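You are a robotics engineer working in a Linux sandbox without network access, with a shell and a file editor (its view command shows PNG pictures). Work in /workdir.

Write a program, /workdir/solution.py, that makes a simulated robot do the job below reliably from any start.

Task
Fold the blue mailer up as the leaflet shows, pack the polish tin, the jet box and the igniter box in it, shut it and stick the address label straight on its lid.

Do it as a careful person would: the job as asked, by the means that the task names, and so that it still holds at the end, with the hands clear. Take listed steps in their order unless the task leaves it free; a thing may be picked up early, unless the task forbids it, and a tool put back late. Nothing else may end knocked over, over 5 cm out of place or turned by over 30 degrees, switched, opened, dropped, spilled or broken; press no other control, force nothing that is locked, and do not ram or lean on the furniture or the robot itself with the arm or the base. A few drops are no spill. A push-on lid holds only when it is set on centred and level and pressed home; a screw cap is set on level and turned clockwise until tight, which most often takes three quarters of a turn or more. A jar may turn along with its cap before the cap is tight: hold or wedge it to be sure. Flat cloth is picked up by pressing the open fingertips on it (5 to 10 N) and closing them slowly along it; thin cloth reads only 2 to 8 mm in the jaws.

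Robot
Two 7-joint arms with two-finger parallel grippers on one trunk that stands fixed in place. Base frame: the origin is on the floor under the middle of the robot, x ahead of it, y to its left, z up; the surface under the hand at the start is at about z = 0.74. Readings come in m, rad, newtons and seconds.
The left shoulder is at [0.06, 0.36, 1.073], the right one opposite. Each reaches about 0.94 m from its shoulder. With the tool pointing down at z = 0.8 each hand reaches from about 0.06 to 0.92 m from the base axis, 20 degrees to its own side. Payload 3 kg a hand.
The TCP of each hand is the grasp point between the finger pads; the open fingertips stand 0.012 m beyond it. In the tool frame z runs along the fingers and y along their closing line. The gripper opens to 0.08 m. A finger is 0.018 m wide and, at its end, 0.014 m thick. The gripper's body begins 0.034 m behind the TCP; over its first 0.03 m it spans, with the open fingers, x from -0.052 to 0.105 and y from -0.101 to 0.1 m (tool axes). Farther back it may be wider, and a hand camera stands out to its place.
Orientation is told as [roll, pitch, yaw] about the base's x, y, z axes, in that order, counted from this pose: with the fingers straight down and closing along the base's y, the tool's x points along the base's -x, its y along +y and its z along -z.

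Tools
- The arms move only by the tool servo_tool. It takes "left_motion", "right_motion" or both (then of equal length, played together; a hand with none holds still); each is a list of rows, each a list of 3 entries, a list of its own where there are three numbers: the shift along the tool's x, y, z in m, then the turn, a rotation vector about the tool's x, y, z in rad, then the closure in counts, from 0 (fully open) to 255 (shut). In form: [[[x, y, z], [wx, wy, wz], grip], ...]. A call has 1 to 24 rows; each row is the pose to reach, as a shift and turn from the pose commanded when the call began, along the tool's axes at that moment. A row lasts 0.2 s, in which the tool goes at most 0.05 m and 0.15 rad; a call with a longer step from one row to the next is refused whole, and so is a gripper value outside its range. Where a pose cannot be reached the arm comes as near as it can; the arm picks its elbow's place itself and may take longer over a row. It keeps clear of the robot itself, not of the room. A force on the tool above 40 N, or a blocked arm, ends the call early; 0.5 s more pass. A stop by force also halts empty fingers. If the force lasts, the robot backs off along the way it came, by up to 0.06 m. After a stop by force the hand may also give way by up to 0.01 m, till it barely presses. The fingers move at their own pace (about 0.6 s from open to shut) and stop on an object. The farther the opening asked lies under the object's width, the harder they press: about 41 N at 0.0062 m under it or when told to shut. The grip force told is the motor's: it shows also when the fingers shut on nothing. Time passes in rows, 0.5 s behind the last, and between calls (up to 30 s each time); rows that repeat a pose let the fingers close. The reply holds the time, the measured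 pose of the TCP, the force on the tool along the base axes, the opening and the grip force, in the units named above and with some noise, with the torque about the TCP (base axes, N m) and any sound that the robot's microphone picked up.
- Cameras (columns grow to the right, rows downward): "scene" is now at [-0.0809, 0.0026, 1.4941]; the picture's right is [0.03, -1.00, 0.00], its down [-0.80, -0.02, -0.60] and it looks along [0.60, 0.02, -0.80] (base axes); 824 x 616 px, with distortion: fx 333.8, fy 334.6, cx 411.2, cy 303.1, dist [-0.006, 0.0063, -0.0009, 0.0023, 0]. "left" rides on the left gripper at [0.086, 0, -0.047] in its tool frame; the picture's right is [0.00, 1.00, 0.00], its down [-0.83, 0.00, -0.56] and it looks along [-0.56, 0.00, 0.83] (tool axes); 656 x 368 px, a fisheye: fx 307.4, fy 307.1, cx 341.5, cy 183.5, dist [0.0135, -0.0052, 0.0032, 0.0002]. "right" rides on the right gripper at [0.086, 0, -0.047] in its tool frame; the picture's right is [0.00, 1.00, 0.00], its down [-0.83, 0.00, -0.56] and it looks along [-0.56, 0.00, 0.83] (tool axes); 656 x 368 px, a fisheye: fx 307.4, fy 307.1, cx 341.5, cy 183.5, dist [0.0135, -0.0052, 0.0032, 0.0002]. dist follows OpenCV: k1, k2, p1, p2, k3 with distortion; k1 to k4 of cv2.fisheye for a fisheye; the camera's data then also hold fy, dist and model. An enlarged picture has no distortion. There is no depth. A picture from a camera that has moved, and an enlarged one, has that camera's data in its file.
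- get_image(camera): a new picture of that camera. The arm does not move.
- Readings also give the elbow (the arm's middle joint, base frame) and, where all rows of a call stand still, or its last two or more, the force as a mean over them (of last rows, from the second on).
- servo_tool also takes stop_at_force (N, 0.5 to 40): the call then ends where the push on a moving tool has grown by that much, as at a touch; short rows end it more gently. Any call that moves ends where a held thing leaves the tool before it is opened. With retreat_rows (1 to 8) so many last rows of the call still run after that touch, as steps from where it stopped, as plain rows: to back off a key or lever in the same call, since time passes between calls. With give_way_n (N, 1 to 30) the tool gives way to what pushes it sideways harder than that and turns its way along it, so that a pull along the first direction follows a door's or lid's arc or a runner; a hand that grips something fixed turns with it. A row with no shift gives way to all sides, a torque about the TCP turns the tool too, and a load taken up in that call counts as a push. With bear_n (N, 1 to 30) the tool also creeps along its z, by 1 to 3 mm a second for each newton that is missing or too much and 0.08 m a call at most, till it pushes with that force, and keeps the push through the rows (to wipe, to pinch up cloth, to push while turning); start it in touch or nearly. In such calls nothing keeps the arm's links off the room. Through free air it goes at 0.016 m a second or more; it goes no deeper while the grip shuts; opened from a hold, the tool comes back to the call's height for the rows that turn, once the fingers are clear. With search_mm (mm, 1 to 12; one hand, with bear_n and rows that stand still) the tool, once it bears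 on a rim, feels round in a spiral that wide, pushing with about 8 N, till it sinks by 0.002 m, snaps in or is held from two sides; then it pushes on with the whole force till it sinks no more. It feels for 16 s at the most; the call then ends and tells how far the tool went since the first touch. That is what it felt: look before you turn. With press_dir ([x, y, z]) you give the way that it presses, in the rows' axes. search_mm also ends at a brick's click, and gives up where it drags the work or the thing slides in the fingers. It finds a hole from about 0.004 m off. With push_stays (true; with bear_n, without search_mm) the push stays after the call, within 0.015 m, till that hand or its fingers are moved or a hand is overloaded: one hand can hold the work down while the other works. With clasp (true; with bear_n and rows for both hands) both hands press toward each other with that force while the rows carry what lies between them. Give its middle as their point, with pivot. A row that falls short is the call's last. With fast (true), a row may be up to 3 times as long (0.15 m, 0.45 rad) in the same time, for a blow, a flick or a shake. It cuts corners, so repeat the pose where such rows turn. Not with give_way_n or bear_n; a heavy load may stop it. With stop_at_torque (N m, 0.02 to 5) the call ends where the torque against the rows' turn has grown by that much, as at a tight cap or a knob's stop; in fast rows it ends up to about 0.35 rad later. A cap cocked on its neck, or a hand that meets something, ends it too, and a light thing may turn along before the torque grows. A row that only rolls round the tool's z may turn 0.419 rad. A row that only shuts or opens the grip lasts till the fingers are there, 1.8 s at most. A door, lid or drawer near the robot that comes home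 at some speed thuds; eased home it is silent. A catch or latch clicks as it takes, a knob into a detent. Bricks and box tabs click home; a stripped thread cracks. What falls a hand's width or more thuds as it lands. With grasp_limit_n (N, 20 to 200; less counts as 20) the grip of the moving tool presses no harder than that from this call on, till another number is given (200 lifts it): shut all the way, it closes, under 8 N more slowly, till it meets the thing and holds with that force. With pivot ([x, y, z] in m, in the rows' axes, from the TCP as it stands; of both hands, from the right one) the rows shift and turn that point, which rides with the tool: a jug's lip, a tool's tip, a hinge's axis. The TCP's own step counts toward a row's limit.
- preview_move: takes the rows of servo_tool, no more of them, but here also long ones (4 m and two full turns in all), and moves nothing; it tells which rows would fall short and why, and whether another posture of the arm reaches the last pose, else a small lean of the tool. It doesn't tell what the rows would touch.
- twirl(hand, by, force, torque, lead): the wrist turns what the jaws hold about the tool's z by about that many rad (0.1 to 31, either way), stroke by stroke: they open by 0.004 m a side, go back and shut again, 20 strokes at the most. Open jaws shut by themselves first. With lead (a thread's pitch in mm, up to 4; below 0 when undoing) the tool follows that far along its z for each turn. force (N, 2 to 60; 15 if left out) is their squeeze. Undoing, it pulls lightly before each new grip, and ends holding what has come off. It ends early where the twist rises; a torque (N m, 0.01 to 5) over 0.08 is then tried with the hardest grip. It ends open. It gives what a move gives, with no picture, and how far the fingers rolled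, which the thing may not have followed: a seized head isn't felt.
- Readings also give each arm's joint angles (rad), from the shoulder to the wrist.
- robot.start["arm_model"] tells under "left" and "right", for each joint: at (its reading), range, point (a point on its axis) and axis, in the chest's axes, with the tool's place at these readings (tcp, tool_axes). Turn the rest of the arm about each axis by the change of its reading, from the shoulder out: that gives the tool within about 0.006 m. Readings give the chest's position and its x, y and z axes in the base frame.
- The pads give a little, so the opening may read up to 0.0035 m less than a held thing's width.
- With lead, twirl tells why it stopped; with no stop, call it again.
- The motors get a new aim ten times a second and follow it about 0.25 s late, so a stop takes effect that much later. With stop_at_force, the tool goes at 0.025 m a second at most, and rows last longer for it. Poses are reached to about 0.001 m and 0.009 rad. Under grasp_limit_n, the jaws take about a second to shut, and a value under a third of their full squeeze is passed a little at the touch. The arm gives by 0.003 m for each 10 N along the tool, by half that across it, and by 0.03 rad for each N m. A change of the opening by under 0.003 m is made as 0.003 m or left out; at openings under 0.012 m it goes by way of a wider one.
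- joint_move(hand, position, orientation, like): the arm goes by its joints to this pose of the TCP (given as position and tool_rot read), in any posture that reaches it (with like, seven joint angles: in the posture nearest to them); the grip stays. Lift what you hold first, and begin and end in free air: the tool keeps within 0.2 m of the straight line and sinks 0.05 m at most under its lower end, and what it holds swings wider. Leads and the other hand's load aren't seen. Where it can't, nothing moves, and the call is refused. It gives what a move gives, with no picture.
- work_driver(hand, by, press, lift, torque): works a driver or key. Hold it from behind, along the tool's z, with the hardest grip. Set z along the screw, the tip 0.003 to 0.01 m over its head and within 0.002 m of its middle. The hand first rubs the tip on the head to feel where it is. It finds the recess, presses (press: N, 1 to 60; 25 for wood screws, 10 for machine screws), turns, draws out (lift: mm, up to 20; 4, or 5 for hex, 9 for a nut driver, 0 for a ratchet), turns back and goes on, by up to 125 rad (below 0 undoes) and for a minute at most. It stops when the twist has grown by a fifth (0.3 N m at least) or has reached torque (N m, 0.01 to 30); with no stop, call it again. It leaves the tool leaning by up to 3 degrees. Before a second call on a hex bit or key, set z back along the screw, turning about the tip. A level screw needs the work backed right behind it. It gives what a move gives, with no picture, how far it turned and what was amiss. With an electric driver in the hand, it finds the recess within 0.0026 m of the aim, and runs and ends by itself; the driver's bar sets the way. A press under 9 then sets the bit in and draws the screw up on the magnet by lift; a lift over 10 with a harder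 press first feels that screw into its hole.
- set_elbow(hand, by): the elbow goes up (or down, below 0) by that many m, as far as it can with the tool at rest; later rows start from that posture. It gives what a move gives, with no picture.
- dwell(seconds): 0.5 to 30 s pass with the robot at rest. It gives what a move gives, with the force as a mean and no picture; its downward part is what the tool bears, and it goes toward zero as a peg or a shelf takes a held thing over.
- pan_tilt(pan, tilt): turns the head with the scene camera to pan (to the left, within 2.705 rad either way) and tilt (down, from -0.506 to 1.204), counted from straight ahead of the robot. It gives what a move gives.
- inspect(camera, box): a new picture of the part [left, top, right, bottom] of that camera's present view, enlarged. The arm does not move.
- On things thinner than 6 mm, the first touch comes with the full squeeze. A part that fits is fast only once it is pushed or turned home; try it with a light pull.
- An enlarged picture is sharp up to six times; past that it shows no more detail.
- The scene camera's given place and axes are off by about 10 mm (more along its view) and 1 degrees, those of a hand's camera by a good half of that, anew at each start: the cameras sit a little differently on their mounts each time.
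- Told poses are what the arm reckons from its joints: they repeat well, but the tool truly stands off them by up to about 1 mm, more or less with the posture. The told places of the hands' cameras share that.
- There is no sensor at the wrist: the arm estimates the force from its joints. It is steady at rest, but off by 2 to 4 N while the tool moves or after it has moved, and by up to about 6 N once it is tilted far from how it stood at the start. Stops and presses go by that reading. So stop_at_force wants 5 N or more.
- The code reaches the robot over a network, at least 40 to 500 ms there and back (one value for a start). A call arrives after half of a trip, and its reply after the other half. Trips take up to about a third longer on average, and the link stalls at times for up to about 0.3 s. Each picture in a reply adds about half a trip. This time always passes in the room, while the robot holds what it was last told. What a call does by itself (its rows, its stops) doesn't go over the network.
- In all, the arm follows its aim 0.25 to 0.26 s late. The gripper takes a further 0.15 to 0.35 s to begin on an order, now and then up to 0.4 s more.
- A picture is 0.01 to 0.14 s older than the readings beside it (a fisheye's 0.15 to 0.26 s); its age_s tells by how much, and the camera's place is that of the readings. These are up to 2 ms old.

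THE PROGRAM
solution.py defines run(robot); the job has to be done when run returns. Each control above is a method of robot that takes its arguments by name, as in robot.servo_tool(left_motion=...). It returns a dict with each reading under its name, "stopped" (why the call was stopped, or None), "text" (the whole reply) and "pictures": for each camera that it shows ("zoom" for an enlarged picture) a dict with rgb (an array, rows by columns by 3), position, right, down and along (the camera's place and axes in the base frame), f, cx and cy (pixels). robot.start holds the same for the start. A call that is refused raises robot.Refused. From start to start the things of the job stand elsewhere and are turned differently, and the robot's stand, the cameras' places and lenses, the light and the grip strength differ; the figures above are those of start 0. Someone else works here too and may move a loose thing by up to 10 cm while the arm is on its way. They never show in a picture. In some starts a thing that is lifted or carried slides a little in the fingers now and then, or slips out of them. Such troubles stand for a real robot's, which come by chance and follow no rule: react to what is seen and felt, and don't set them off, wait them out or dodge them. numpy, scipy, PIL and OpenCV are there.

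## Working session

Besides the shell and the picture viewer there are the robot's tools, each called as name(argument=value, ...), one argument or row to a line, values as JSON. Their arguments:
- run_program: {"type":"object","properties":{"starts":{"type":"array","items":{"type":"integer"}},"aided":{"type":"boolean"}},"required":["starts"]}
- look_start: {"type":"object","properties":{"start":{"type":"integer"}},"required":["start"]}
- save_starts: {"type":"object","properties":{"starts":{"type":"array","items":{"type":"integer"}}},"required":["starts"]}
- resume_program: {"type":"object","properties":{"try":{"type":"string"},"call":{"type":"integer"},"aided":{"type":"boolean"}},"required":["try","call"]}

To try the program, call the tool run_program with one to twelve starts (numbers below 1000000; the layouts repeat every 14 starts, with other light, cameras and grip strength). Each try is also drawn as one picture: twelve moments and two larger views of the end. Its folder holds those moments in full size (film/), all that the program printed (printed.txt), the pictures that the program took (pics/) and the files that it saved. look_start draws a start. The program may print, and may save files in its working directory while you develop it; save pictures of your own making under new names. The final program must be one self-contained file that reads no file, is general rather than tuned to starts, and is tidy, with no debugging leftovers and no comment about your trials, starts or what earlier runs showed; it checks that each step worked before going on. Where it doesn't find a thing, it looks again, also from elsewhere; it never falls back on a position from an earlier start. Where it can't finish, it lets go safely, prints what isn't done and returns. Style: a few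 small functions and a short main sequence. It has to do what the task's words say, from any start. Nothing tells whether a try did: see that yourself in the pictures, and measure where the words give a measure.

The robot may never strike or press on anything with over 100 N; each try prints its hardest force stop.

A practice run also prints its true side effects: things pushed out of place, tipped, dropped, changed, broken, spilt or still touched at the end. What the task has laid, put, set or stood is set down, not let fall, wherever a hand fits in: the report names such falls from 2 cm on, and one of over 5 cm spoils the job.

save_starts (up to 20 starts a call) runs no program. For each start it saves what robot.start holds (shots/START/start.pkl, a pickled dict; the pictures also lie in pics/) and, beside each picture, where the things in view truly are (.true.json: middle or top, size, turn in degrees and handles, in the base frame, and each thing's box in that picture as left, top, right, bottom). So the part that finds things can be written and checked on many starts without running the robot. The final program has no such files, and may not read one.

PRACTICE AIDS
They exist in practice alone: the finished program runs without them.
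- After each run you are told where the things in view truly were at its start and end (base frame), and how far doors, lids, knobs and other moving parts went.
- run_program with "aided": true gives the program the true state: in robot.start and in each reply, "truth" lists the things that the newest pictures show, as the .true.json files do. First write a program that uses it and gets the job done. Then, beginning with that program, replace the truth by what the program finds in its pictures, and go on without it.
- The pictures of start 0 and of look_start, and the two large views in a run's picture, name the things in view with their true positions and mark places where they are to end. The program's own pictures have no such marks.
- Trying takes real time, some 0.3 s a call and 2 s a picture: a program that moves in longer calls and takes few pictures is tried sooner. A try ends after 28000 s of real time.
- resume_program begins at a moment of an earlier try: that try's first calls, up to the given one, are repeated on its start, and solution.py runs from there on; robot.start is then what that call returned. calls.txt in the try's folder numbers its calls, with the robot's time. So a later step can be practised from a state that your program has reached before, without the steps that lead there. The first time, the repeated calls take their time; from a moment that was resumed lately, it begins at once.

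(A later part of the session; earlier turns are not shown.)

resume_program(
  try="110_start25",
  call=335,
  aided=true,
)

```text
start 25: the program ran to its end; ended at 710 s after 18 calls; force stops 0; side effects: kit label is still touched; picture: runs/112_start25/film.png
truly, at the start (base frame, m): blue mailer middle [0.519, -0.056, 0.741], turned -82.0 degrees; polish tin middle [0.514, 0.246, 0.757], turned -136.0 degrees; blue mailer inside top [0.523, -0.056, 0.743], turned -82.0 degrees; jet box middle [0.467, 0.332, 0.757], turned 118.0 degrees; igniter box middle [0.587, 0.278, 0.757], turned -93.0 degrees; address label middle [0.62, -0.429, 0.815], turned -119.0 degrees; blue mailer right wall top middle [0.543, -0.22, 0.741], turned to 0.0 degrees (shut 90.0, open 0.0); blue mailer right outer wall middle [0.538, -0.185, 0.741], turned to 0.0 degrees (shut 90.0, open 0.0); blue mailer right inner wall middle [0.547, -0.253, 0.741], turned to 0.0 degrees (shut 90.0, open 0.0); spares board middle [0.595, 0.278, 0.744], turned -89.0 degrees; blue mailer right back ear middle [0.627, -0.164, 0.741], turned to 0.0 degrees (shut 90.0, open 0.0); blue mailer right front ear middle [0.446, -0.191, 0.741], turned to -0.0 degrees (shut 90.0, open 0.0); blue mailer back wall middle [0.611, -0.043, 0.741], turned to -0.0 degrees (shut 90.0, open 0.0); blue mailer right lid wing middle [0.718, -0.139, 0.741], turned to 0.0 degrees (shut 90.0, open 0.0); blue mailer front wall middle [0.427, -0.07, 0.741], turned to 0.0 degrees (shut 90.0, open 0.0); label feeder middle [0.651, -0.446, 0.777], turned -119.0 degrees
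truly, at the end (base frame, m): blue mailer middle [0.492, 0.001, 0.741], turned -87.0 degrees; polish tin middle [0.49, 0.042, 0.751], turned -104.0 degrees; blue mailer inside top [0.496, 0.001, 0.743], turned -87.0 degrees; jet box middle [0.495, -0.045, 0.751], turned -176.0 degrees; igniter box middle [0.493, -0.005, 0.751], turned 3.0 degrees; address label middle [0.615, -0.425, 0.838], turned -119.0 degrees; label feeder middle [0.651, -0.446, 0.777], turned -119.0 degrees; blue mailer right wall top middle [0.497, -0.094, 0.805], turned to 89.8 degrees (shut 90.0, open 0.0); blue mailer right back ear middle [0.531, -0.092, 0.771], turned to 89.6 degrees (shut 90.0, open 0.0); blue mailer right outer wall middle [0.497, -0.098, 0.773], turned to 89.6 degrees (shut 90.0, open 0.0); blue mailer right inner wall middle [0.497, -0.091, 0.774], turned to 89.5 degrees (shut 90.0, open 0.0); blue mailer right front ear middle [0.463, -0.096, 0.772], turned to 89.5 degrees (shut 90.0, open 0.0); blue mailer right lid wing middle [0.497, -0.081, 0.779], turned to 103.1 degrees (shut 90.0, open 0.0); spares board middle [0.595, 0.278, 0.744], turned -89.0 degrees; blue mailer left wall top middle [0.486, 0.096, 0.805], turned to 87.3 degrees (shut 90.0, open 0.0); blue mailer left outer wall middle [0.486, 0.099, 0.773], turned to 89.6 degrees (shut 90.0, open 0.0)
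truly, parts that move: blue mailer right wall top turns from 90 (shut) to 0 (open) degrees: 0 at the start, -1 to 98.6 on the way, 89.8 at the end; blue mailer right outer wall turns from 90 (shut) to 0 (open) degrees: 0 at the start, 0 to 90.4 on the way, 89.6 at the end; blue mailer right inner wall turns from 90 (shut) to 0 (open) degrees: 0 at the start, 0 to 99.4 on the way, 89.5 at the end; blue mailer right back ear turns from 90 (shut) to 0 (open) degrees: 0 at the start, -0.2 to 171.7 on the way, 89.6 at the end; blue mailer right front ear turns from 90 (shut) to 0 (open) degrees: -0 at the start, -35.8 to 170 on the way, 89.5 at the end; blue mailer back wall turns from 90 (shut) to 0 (open) degrees: -0 at the start, -0 to 91.2 on the way, 90.7 at the end; blue mailer right lid wing turns from 90 (shut) to 0 (open) degrees: 0 at the start, 0 to 172 on the way, 103.1 at the end; blue mailer front wall turns from 90 (shut) to 0 (open) degrees: 0 at the start, 0 to 150.7 on the way, 89.3 at the end

 #18@335
  under o30.2 [array([ 0.7, -0.9,  0.8])]
  10 o30.4 [array([ 1.6, -0.4,  6.8])]
  22 o30.2 [array([ 5.2, -0.7, 11.8])]
  g12 o12.2 [array([ 5.2, -0.7, 11.8])]
  g0 o0.4 [array([-5.6,  0.2, 24.7])]
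  g0 o0.4 [array([-6.5, -0.3, 24.7])]
  g0 o0.4 [array([-6.5, -0.3, 24.7])]The mailer is folded, packed, shut and labelled.
```

```bash
cd /workdir; cat > dev/m.py <<'E'
"""m.py RUN idx.. : zoom over right pictures"""
import cv2,glob,numpy as np,sys,os
f=sorted(glob.glob('/workdir/runs/'+sys.argv[1]+'*/pics/*.png'),key=lambda f:int(os.path.basename(f).split('_')[0])); I=[int(a) for a in sys.argv[2:]]
z=[x for x in f if 'zoom' in x]; r=[x for x in f if 'right' in x]; W=1800//len(I)
rs=lambda x:cv2.resize(cv2.imread(x),(W,W*3//4)) if 'zoom' in x else cv2.resize(cv2.imread(x)[128:,200:520],(W,W*3//4))
cv2.imwrite('/workdir/a.png',np.vstack([np.hstack([rs(z[i]) for i in I]),np.hstack([rs(r[i]) for i in I])]))
E
python3 dev/m.py 112 -7 -6 -5 -4 -3
```

```text
(no output)
```

View /workdir/a.png

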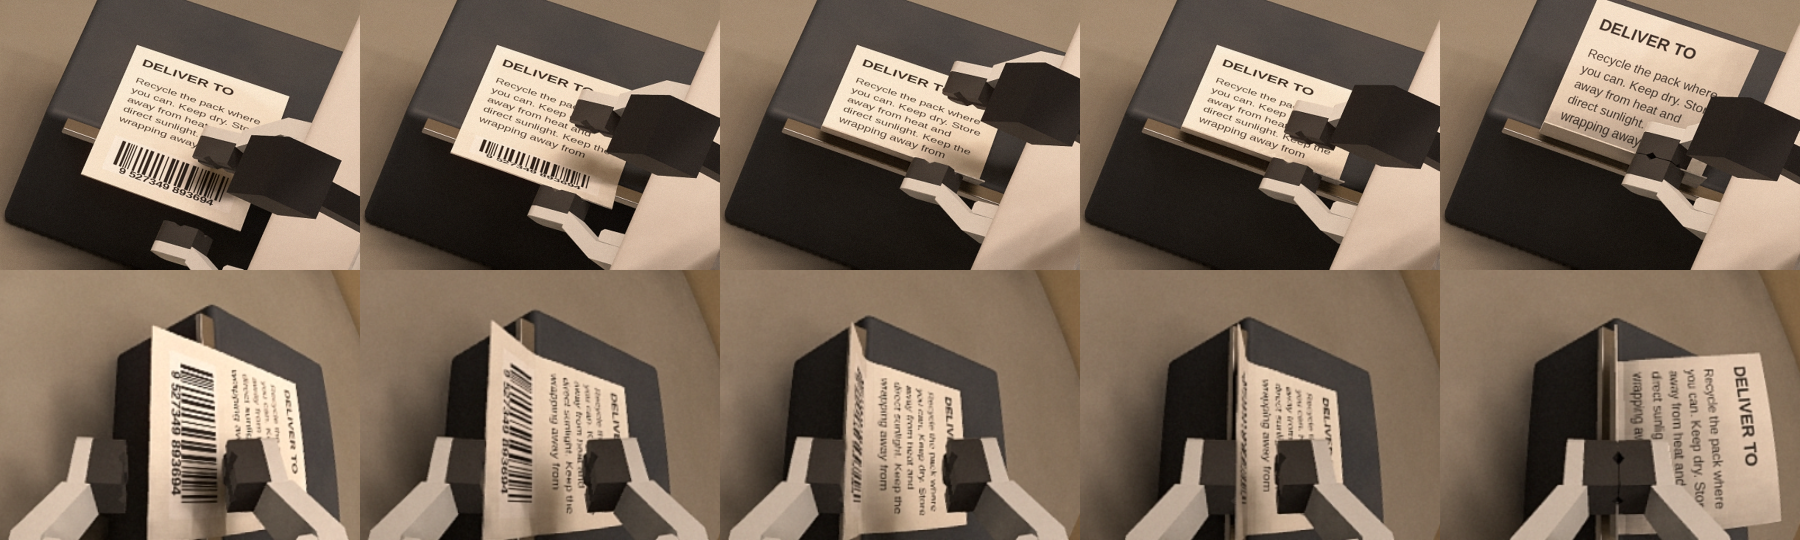

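```bash
cd /workdir && cat src/7*.py && cat dev/x3.py && cat build
```

```text
# ---------------------------------------------------------------- packing

LOOSE = {'x': 10, 'y': 10, 'z': 8, 'yaw': 10, 'pitch': 6, 'roll': 6}


def find(job, h, names):
    """Searches the table from the head, and for what is missed there with a hand's camera."""
    view, found = job.zoom(job.box.out((60, 0, 0)), 620), {}
    for name in names:
        state = spot(job, name, view)
        state = state and spot(job, name, job.zoom(frame(state).origin, 170), state)
        for v in (300, 420, 120):
            state = state or spot(job, name, view_from_above(job, h, (40, h * v), 20, 400))
        require(state, f'the {name} is not in sight')
        found[name] = state
    return found


def grip_axes(name, items):
    """The tool's axes that keep the fingers off the other items, leaning out where the item lies near the shoulder."""
    (length, width), centre = THINGS[name][1:3], frame(items[name]).origin
    others = np.vstack([outline(other, state) for other, state in items.items() if other != name] + [np.zeros(3)]) - centre

    def cost(yaw):
        clearance = (np.abs(others @ turn('z', yaw))[:, :2] - (9, width + 22)).max(1).min()
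        return 20 * max(8 - clearance, 0) + abs(yaw + 30)
    yaw = (items[name]['yaw'] + 135) % 180 - 135 if length > width else min(range(-120, 60, 10), key=cost)
    out = (centre - (60, 360, 0)) * (1, 1, 0)
    lean = np.clip((345 - np.linalg.norm(out)) / 4, 0, 14)
    return Rotation.from_rotvec(np.cross(out, UP) / np.linalg.norm(out) * -np.radians(lean)).as_matrix() @ aim(yaw)


def approach(job, h, name, items):
    """Comes over an item and measures its place with two cameras, again if it turns out to lie elsewhere."""
    for _ in range(4):
        before, tool = frame(items[name]).origin, grip_axes(name, items)
        job.move(h, *[(before - 100 * tool[:, 2], tool, 2 * THINGS[name].width + 18)] * 2)
        views = [job.picture(NAME[h]), job.zoom(before, 170)]
        state = spot(job, name, views[0], items[name]) or spot(job, name, views[1], items[name])
        require(state, f'the {name} is gone')
        items[name] = fit(THINGS[name].shape, views, state, LOOSE, (10, 6, 4, 3, 3))
        if np.linalg.norm(frame(items[name]).origin - before) < 20:
            return
    raise Trouble(f'the {name} does not lie still')


def pick(job, h, name):
    items = find(job, h, [item for item in ITEMS if item in job.loose])
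    approach(job, h, name, items)
    tool, place = grip_axes(name, items), frame(items[name]).out((0, 0, -8.5)) - 1.5 * UP
    at = lambda z: (place + z * UP - tool @ TIP, tool, None)
    job.move(h, at(60), at(25), at(15), at(6))
    job.move(h, at(0), step=.8, stop_at_force=7)
    if job.reply['stopped']:
        job.shift(h, 2 * UP)
    job.grip(h, 2 * THINGS[name].width - 1.3, name)
    job.move(h, at(20), at(job.state['z'] + 85 - place[2]), step=30)


def pack(job, name, h=LEFT):
    thing, (v, roll) = THINGS[name], ITEMS[name]
    tool, low = aim(0, 0, roll), 16 if roll else 21.5
    pick(job, h, name)
    job.move(h, job.at((-5, 200, 88), aim(0)), step=30)
    require(job.holds(h, 2 * thing.width - 1.3), f'the {name} slipped out')
    job.confirm()
    job.move(h, job.at((0, v, 88), aim(0)), job.at((0, v, 76), tool), step=30)
    if job.holds(h, 2 * thing.width - 1.3):
        job.move(h, job.at((0, v, low + 8), tool), step=20)
        job.move(h, job.at((0, v, low), tool), step=1.2)
        job.jaws(h, 2 * thing.width + 7)
    job.move(h, job.at((0, v, 50), tool), job.at((0, v, 90), aim(0)), *[job.at((-10, v, 150), aim(0), gap=80)] * 3, step=25)
    _, score = search(thing.shape, job.picture(NAME[h]), job.placed(*job.box.out((0, 0, 20))), 70, range(-90, 90, 9))
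    job.move(h, job.at((-20, 220, 190), aim(0)))
    job.look()
    require(score > .27, f'the {name} is not in the mailer')
    job.loose.remove(name)


# ---------------------------------------------------------------- shutting

def on_wing(job, h, u, gap, out=0):
    return job.at((u, h * (63 + out), 146), aim(-90 * h, -72), gap=gap)


def squeeze_wing(job, h):
    """Sweeps a wing of the upright lid round with one finger and squeezes it flat against the lid."""
    tool = aim(-90 * h, -72)

    def at(a, by=(0, 0, 0)):
        card = (61.5, h * 87, 146) + np.interp(a, [0, 90, 140], [42, 40, 36]) * np.array([-sin(a), h * cos(a), 0])
        return job.at(behind(card, (-cos(a), -h * sin(a), 0), tool) + by, tool, finger(-h, 50), 50)
    job.move(h, job.at((70, h * 250, 210), aim(-90 * h, -30), gap=50), at(-12, (0, h * 50, 35)), at(-12))
    job.move(h, *[at(a) for a in range(-6, 141, 8)], step=10)
    job.move(h, *[on_wing(job, h, max(48.3 + gap * .233, 63 - gap / 2), gap) for gap in (44, 38, 32, 26, 20, 14, 14, 8, 8, 8)], step=6)
    job.move(h, *[on_wing(job, h, 61.5, 0)] * 4)
    require(job.holds(h, 5.5), f'the {NAME[h]} wing is not folded flat')


def free_wing(job, h, lid=0):
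    at = lambda gap, out=0: job.box.carry(tipped(job, lid), on_wing(job, h, (66 if gap < 14 else 69) - gap / 2, gap, out))
    job.move(h, *[at(gap) for gap in (12, 12, 20, 28, 36, 44, 50, 50)], at(50, 45), step=8)
    job.shift(h, job.box.axes @ (0, h * 45, 70))
    job.move(h, job.at((40, h * 260, 230), aim(-80 * h, -30)))


def fold_wing(job, h):
    grip_flap(job, -h)
    squeeze_wing(job, h)
    free_wing(job, h)
    drop_flap(job, -h)
    job.state[f'{NAME[h]} wing'] = 97
    job.look()


def tipped(job, lid):
    return job.box.turned((61.5, 0, 64.5), 'y', -lid)


def wedge_axes(h, upright=50):
    """The tool's axes in the frame of the tipped lid, for a hand that is upright when the lid is tipped that far."""
    return turn('y', upright) @ aim(-90 * h, -5)


def on_lid(job, h, lid, gap, upright=50):
    """The pose with the far fingertip on the lid; at a gap of 53 the near one holds the tuck flap at 110 degrees."""
    return tipped(job, lid).pose((63, h * 10, 133), wedge_axes(h, upright), (0, h * gap / 2, 12), gap)


def fold_tuck(job, h, lid):
    def at(a, by=(0, 0, 0)):
        card = (61.5, h * 10, 184.1) + np.interp(a, [0, 100], [45, 35]) * np.array([-sin(a), 0, cos(a)])
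        return tipped(job, lid).pose(behind(card, (-cos(a), 0, -sin(a)), wedge_axes(h)) + by, wedge_axes(h), finger(-h, 78), 78)
    job.move(h, at(-10, (35, 0, 40)), at(-10))
    job.move(h, *[at(a) for a in range(0, 101, 10)], step=10)
    job.move(h, *[on_lid(job, h, lid, gap) for gap in (62, 57, 53, 53)], step=10)


def shut(job, h=LEFT, lid=30):
    """One hand folds the second wing and tips the lid by it, the other folds the tuck flap and steers it in."""
    grip_flap(job, h)
    squeeze_wing(job, -h)
    drop_flap(job, h)
    held = job.goal[-h]
    job.move(-h, *[job.box.carry(tipped(job, a), held) for a in range(5, lid + 1, 5)], step=10)
    fold_tuck(job, h, lid)
    free_wing(job, -h, lid)
    job.move(h, *[on_lid(job, h, a, 53) for a in (*range(lid + 4, 60, 4), *range(60, 69))])
    job.move(h, *[on_lid(job, h, 68, 53 + k * 3.25, 50 + k * 2.2) for k in range(1, 9)], *[on_lid(job, h, a, 79, a) for a in range(69, 90)])
    job.shift(h, -6 * UP, step=.8)
    height = job.tip(h, TIP)[2]
    job.shift(h, 50 * UP, step=10)
    job.state.update({f'{NAME[-h]} wing': 100, 'tuck flap': 89, 'lid': 91})
    job.look()
    require(height < 69, 'the lid did not go home')


# ---------------------------------------------------------------- labelling

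PINCH = turn('y', -40) @ aim(-90, 62)


def measure_label(job, h):
    """The label's frame, as the hand's camera sees it from close above."""
    state = find(job, h, ['label'])['label']
    job.move(h, *[(frame(state).origin + 130 * UP, aim(20, 10), 30)] * 2)
    view = job.picture(NAME[h])
    view.rgb *= 1.25 / np.nanpercentile(view.colours(view.project(state, ground(frame(state).origin, 30, 3)))[..., 0], 75)
    state = fit(LABEL, [view], state, {'x': 10, 'y': 10, 'z': 4, 'yaw': 6}, (16, 12, 8, 6, 4, 3, 3))
    require(support(LABEL, view, state) > .4, 'the label is not where it seemed to be')
    return frame(state)


def on_label(label, u, z, gap):
    return label.pose((u, -16, z), PINCH, (0, -gap / 2, 2), gap)


def peel_label(job, h):
    """Lifts the label's free end with the lower finger, pinches it and peels it off."""
    label = measure_label(job, h)
    require(np.linalg.norm(job.box.into(label.origin)[:2]) > 110, 'the label is no longer on its feeder')
    at = lambda u, z, gap: on_label(label, u, z, gap)
    job.move(h, label.pose((-20, -20, 135), aim(0, 0, 50)), at(-76, 70, 30), at(-70, 15, 30))
    job.move(h, at(-52, -4, 30), step=8)
    job.move(h, at(-45, 0, 30), at(-43, 10, 30), at(-38, 22, 30), step=4)
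    job.move(h, *[at(-38, 22, gap) for gap in (24, 18, 12, 6, 0, 0, 0, 0)])
    job.move(h, at(-28, 45, 0), at(-22, 70, 0), at(-22, 110, 0), step=8)


def lay_label(job, h, label):
    """Lays the hanging label down far end first; the other hand pins that end before the jaws let go."""
    at = lambda u, z, gap=0: on_label(label, u, z, gap)
    tool = aim(90 * h, -25)
    pin = lambda v, z: label.pose((34, -h * v, z), tool, lowest(tool), 0)
    job.move(h, at(-4, 110))
    job.move(h, at(-4, 80), step=10)
    job.move(h, at(-4, 74), at(-14, 63), at(-24, 50), at(-32, 35), step=3)
    job.move(-h, pin(200, 150), pin(90, 90), pin(12, 30))
    job.move(-h, pin(12, 4), step=8)
    job.move(-h, pin(12, -2), step=1.5)
    job.move(h, at(-36, 26), *[at(-36, 26, gap) for gap in (6, 12, 18, 24, 24, 24)], at(-46, 24, 24), at(-62, 24, 24), step=3)
    job.shift(h, label.axes @ (-25, -60, 70))
    job.shift(h, label.axes @ (60, -110, 50))
    job.shift(-h, 30 * UP)


def dab_label(job, h, label):
    at = lambda u, z: label.pose((u, 0, z), aim(0), gap=30)
    job.move(h, at(40, 25))
    for u in range(40, -41, -16):
        job.move(h, at(u, 6), at(u, 1))
        job.move(h, at(u, -6 + u / 40), step=2)
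        job.move(h, at(u, 6))
    job.move(h, at(-40, 60))


def stick_label(job, h=RIGHT):
    peel_label(job, h)
    label = Frame(job.box.out((0, -20, 66)), job.box.axes)
    lay_label(job, h, label)
    dab_label(job, -h, label)
    job.look()
    seen = measure_label(job, h)
    job.park()
    require((np.abs(job.box.into(seen.origin) - (0, -20, 65)) < (13, 20, 6)).all(), 'the label is not in its place on the shut lid')
    require(abs(seen.axes[:, 0] @ job.box.axes[:, 1]) < sin(5), 'the label is not straight')
def only(job, h=RIGHT):
    p, R, _ = job.goal[h]
    axes = R @ PINCH.T
    label = Frame(np.zeros(3), axes); q = on_label(label, -52, -4, 30)[0]; label = Frame(p - q, axes)
    at = lambda u, z, gap: on_label(label, u, z, gap)
    def pr(tag):
        job.zoom(label.origin, 90); job.picture('right'); T = job.robot.truth
        print('\n ', tag, 'o%.1f' % job.opening(h), [label.into(np.array(t['centre']) * 1000).round(1) for n, t in T.items() if 'address' in n], end='')
    pr('under')
    job.move(h, at(-45, 0, 30), at(-43, 10, 30), step=4); pr('10')
    job.move(h, at(-38, 22, 30), step=4); pr('22')
    job.move(h, *[at(-38, 22, gap) for gap in (24, 18, 12, 12, 12)]); pr('g12')
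    job.move(h, *[at(-38, 22, gap) for gap in (6, 0, 0, 0, 0)]); pr('g0'); pr('g0'); pr('g0')
STEPS[18] = ('l', only)
#!/usr/bin/env python3
"""build [final] [assist] [tries] [upto=N] [resume=RUN:STEP [call=N]] -> solution.py"""
import sys, glob, pickle, py_compile, numpy as np
a = dict((x.split('=') + [1])[:2] for x in sys.argv[1:])
s = ''.join(open(f).read() for f in sorted(glob.glob('/workdir/src/*.py')))
def plain(v): return {k: plain(x) for k, x in v.items()} if isinstance(v, dict) else v.tolist() if isinstance(v, (np.ndarray, np.generic)) else v
if 'final' not in a:
    R = None
    if 'resume' in a:
        d, k = a['resume'].split(':'); d = glob.glob(f'/workdir/runs/{d}*')[0]
        R = plain([x for x in pickle.load(open(d + '/log.pkl', 'rb'))['steps'] if x['step'] == int(k)][0])
        if 'call' in a:
            L = pickle.load(open(d + '/log.pkl', 'rb')); c = [c for c in L['calls'] if c['n'] == int(a['call'])][0]
            R.update(call=c['n'], state=plain(c['box']), gap={h: round(80 - c['rows'][n + '_motion'][-1][2] * 80 / 255, 1) if n + '_motion' in c['rows'] else 0 for h, n in ((1, 'left'), (-1, 'right'))})
        print('resume', d.split('/')[-1], 'call', R['call'])
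    s += f"\nASSIST, TRIES, UPTO, RESUME = {'assist' in a}, {3 if 'tries' in a else 1}, {a.get('upto', 99)}, {R!r}\n" + open('/workdir/dev/shim.py').read()
    if 'extra' in a: s += open(a['extra']).read()
open('/workdir/solution.py', 'w').write(s); py_compile.compile('/workdir/solution.py', doraise=True)
```

```bash
cd /workdir && cat src/1*.py src/4*.py src/8*.py
```

```text
"""Folds the blue mailer, packs it, shuts it and labels it.

Lengths are in mm and angles in degrees. A thing's own frame has u ahead, v to the left and z up; a hand is also the sign
of its side. The hinges of the mailer are named as its panels, and count from 0 in the flat blank.
"""
import contextlib
import re
from collections import namedtuple

import cv2
import numpy as np
from scipy.optimize import minimize
from scipy.spatial.transform import Rotation

LEFT, RIGHT = 1, -1
NAME = {LEFT: 'left', RIGHT: 'right'}
DOWN = np.diag([-1., 1., -1.])
UP = np.array([0., 0., 1.])
TABLE = 740
TIP = (0, 0, 12)
LENS = (86, 0, -47)
SIGHT = (-.56, 0, .83)
POSTURE = [0, -.47, 0, 2.58, 0, 1.04, 0]


class Trouble(Exception):
    """A step did not work."""


def require(condition, trouble):
    if not condition:
        raise Trouble(trouble)


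# ---------------------------------------------------------------- geometry

def sin(degrees):
    return np.sin(np.radians(degrees))


def cos(degrees):
    return np.cos(np.radians(degrees))


def turn(axis, degrees):
    c, s, i = cos(degrees), sin(degrees), 'xyz'.index(axis)
    return np.roll([[1, 0, 0], [0, c, -s], [0, s, c]], (i, i), (0, 1))


def aim(yaw=0, lean=0, roll=0):
    """Tool axes: at yaw 0 the camera is on the robot's side, lean raises the camera, roll tips the closing line."""
    return turn('z', yaw) @ turn('y', lean) @ turn('x', roll) @ DOWN


class Frame:
    def __init__(self, origin, axes):
        self.origin, self.axes = np.array(origin, float), axes

    def out(self, points):
        return self.origin + np.asarray(points, float) @ self.axes.T

    def into(self, points):
        return (np.asarray(points, float) - self.origin) @ self.axes

    def turned(self, about, axis, degrees):
        axes = self.axes @ turn(axis, degrees)
        return Frame(self.out(about) - axes @ about, axes)

    def pose(self, place, tool, point=TIP, gap=None):
        """The hand's pose that brings a point of the tool to a place in this frame; without a gap the jaws stay as they are."""
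        return self.out(np.asarray(place, float) - tool @ point), self.axes @ tool, gap

    def carry(self, goal, pose):
        """Where a hand's pose goes when this frame is taken to the goal."""
        return goal.out(self.into(pose[0])), goal.axes @ self.axes.T @ pose[1], pose[2]


def frame(state):
    axes = turn('z', state['yaw']) @ turn('y', state.get('pitch', 0)) @ turn('x', state.get('roll', 0))
    return Frame([state[k] for k in 'xyz'], axes)


def swing(hinge, out, radius, angle):
    """The point of a panel at a radius from its level hinge; out is the way that the panel points when it lies flat."""
    return np.array([*(np.array(hinge) + np.array(out) * radius * cos(angle)), radius * sin(angle)])


def lowest(tool, gap=0):
    """The point of the fingertips that meets a level surface first."""
    dip = np.sign(np.round(tool[2, :2], 2))
    return np.array([-9 * dip[0], -(gap / 2 + 14) * dip[1], 12])


def behind(point, push, tool):
    """Where the middle of a fingertip is that pushes a point of the card this way."""
    return point - np.array(push) * (1.5 + np.abs(push @ tool[:, :2]) @ (9, 7))


def finger(side, gap):
    """The middle of one fingertip."""
    return 0, side * (gap / 2 + 7), 12




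# ---------------------------------------------------------------- moving

class Arms:
    """Takes the hands through poses (position, tool axes, gap or None) in the base frame."""

    def __init__(self, robot):
        self.robot, self.reply, self.clicks = robot, robot.start, 0
        self.gap = {h: 80 for h in NAME}
        self.goal = {h: self.measured(h) for h in NAME}

    def read(self, h, what):
        return np.array(self.reply[f'{NAME[h]}_{what}'])

    def measured(self, h):
        return self.read(h, 'position') * 1000, Rotation.from_euler('xyz', self.read(h, 'tool_rot')).as_matrix() @ DOWN, None

    def opening(self, h):
        return self.read(h, 'opening') * 1000

    def fill_in(self, paths, step):
        """The paths with so many poses between that none lies more than a step or 8 degrees from the one before."""
        dense = {h: [] for h in paths}
        for legs in zip(*[zip([self.goal[h], *path], path) for h, path in paths.items()]):
            spins = [Rotation.from_matrix(a[1].T @ b[1]).as_rotvec() for a, b in legs]
            lengths = [np.linalg.norm(b[0] - a[0]) / step for a, b in legs] + [np.linalg.norm(spin) / .14 for spin in spins]
            count = max(int(np.ceil(max(lengths) - 1e-3)), 1)
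            for h, (a, b), spin in zip(paths, legs, spins):
                self.gap[h] = self.gap[h] if b[2] is None else b[2]
                dense[h] += [(a[0] + (b[0] - a[0]) * k, a[1] @ Rotation.from_rotvec(spin * k).as_matrix(), self.gap[h])
                             for k in np.arange(1, count + 1) / count]
        return dense

    def rows(self, h, poses):
        start, axes, _ = self.goal[h]
        return [[((p - start) @ axes / 1000).tolist(), Rotation.from_matrix(axes.T @ tool).as_rotvec().tolist(), 255 - 255 * float(gap) / 80]
                for p, tool, gap in poses]

    def send(self, paths, options):
        """One call of the servo; gives the number of rows that are done with."""
        self.reply = self.robot.servo_tool(**{f'{NAME[h]}_motion': self.rows(h, path) for h, path in paths.items()}, **options)
        self.clicks += self.reply['text'].count('click')
        stop = self.reply['stopped']
        if stop:
            self.goal = {h: self.measured(h) for h in NAME}
            if 'left the tool' in stop:
                return max(int(re.search(r'row (\d+)', stop)[1]) - 1, 1)
            require('as was asked' in stop, stop)
            return 10 ** 6
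        for h, path in paths.items():
            here, there = self.measured(h), path[-1]
            short = np.linalg.norm(here[0] - there[0]) > 17 or Rotation.from_matrix(here[1].T @ there[1]).magnitude() > .07
            self.goal[h] = here if short or 'bear_n' in options else (*there[:2], None)
            require(not short, f'the {NAME[h]} hand fell short')
        return 24

    def play(self, paths, step=40, **options):
        paths = self.fill_in(paths, step)
        while all(paths.values()):
            done = self.send({h: path[:24] for h, path in paths.items()}, options)
            paths = {h: path[done:] for h, path in paths.items()}

    def move(self, h, *poses, **options):
        self.play({h: poses}, **options)

    def shift(self, h, by, **options):
        self.move(h, (self.goal[h][0] + by, self.goal[h][1], None), **options)

    def jaws(self, h, gap):
        self.move(h, (*self.goal[h][:2], gap))

    def holds(self, h, width):
        return abs(self.opening(h) - width) < 1.2 + width / 12

    def grip(self, h, width, what):
        self.jaws(h, 0)
        require(self.holds(h, width), f'the {what} is not in the jaws')

    def press(self, h, force):
        """Presses down with a force that stays till the hand is moved."""
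        self.move(h, *[self.goal[h]] * 8, bear_n=force, press_dir=(-self.goal[h][1][2]).tolist(), push_stays=True)

    def let_off(self, h, by=(0, 0, 20)):
        self.shift(h, by)
        self.goal[h] = self.measured(h)

    def park(self, *hands):
        """Takes hands, or both, out of the scene camera's sight of the table, and their elbows back up."""
        self.play({h: [(np.array([450, h * 390, TABLE + 320]), aim(-h * 20), None)] for h in hands or NAME})
        for h in hands or NAME:
            if abs(self.read(h, 'joint angles')[0]) > .3:
                self.reply = self.robot.joint_move(hand=NAME[h], position=self.read(h, 'position').tolist(),
                                                   orientation=self.read(h, 'tool_rot').tolist(), like=POSTURE)
                self.goal[h] = self.measured(h)


# ---------------------------------------------------------------- the job

STEPS = [('find the blank', survey),
         ('raise the front wall', raise_front),
         ('raise the back wall', crease_back),
         ('fold the back wall over', overfold_back),
         ('fold the right back ear in', fold_back_ear, RIGHT),
         ('fold the left back ear in', fold_back_ear, LEFT),
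         ('fold the front wall over', overfold_front),
         ('fold the left front ear in', fold_front_ear, LEFT),
         ('fold the right front ear in', fold_front_ear, RIGHT),
         ('fold the left side wall', fold_side, LEFT),
         ('fold the right side wall', fold_side, RIGHT),
         ('set the mailer clear of the items', move_box, LEFT, ROOM_PACK, 90),
         *[(f'pack the {name}', pack, name) for name in ITEMS],
         ('set the mailer clear of the label feeder', move_box, LEFT, ROOM_SHUT),
         ('fold the left wing in', fold_wing, LEFT),
         ('shut the lid', shut),
         ('stick the label on', stick_label)]


def let_go(job):
    """Sets down an item that a hand holds, opens the jaws and draws both hands clear."""
    for h in sorted(NAME, key=lambda h: -job.goal[h][0][2]):
        with contextlib.suppress(Trouble, job.robot.Refused):
            if job.gap[h] == 0 and job.opening(h) > 20:
                job.shift(h, (TABLE + 15 - job.goal[h][0][2]) * UP, step=5, stop_at_force=8)
            elif job.read(h, 'force')[2] > 5:
                job.let_off(h, job.read(h, 'force')[2] * .35 * UP)
            if job.opening(h) > 1:
                job.jaws(h, min(job.opening(h) + (10 if job.opening(h) > 20 else 35), 80))
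            job.shift(h, -70 * job.goal[h][1][:, 2], step=10)
            job.shift(h, (0, h * 30, max(TABLE + 270 - job.goal[h][0][2], 1)))
            job.park(h)


def attempt(job, step, *args):
    """Does a step, and after trouble lets go, looks again and repeats it."""
    for again in range(5):
        try:
            if again and step is not survey:
                job.look()
            step(job, *args)
            return True
        except (Trouble, job.robot.Refused) as trouble:
            print('Trouble:', trouble)
            let_go(job)
    return False


def run(robot):
    job = Job(robot)
    for i, (_, *step) in enumerate(STEPS):
        if not attempt(job, *step):
            print('Not done:', ', '.join(text for text, *_ in STEPS[i:]))
            return
    print('The mailer is folded, packed, shut and labelled.')
```

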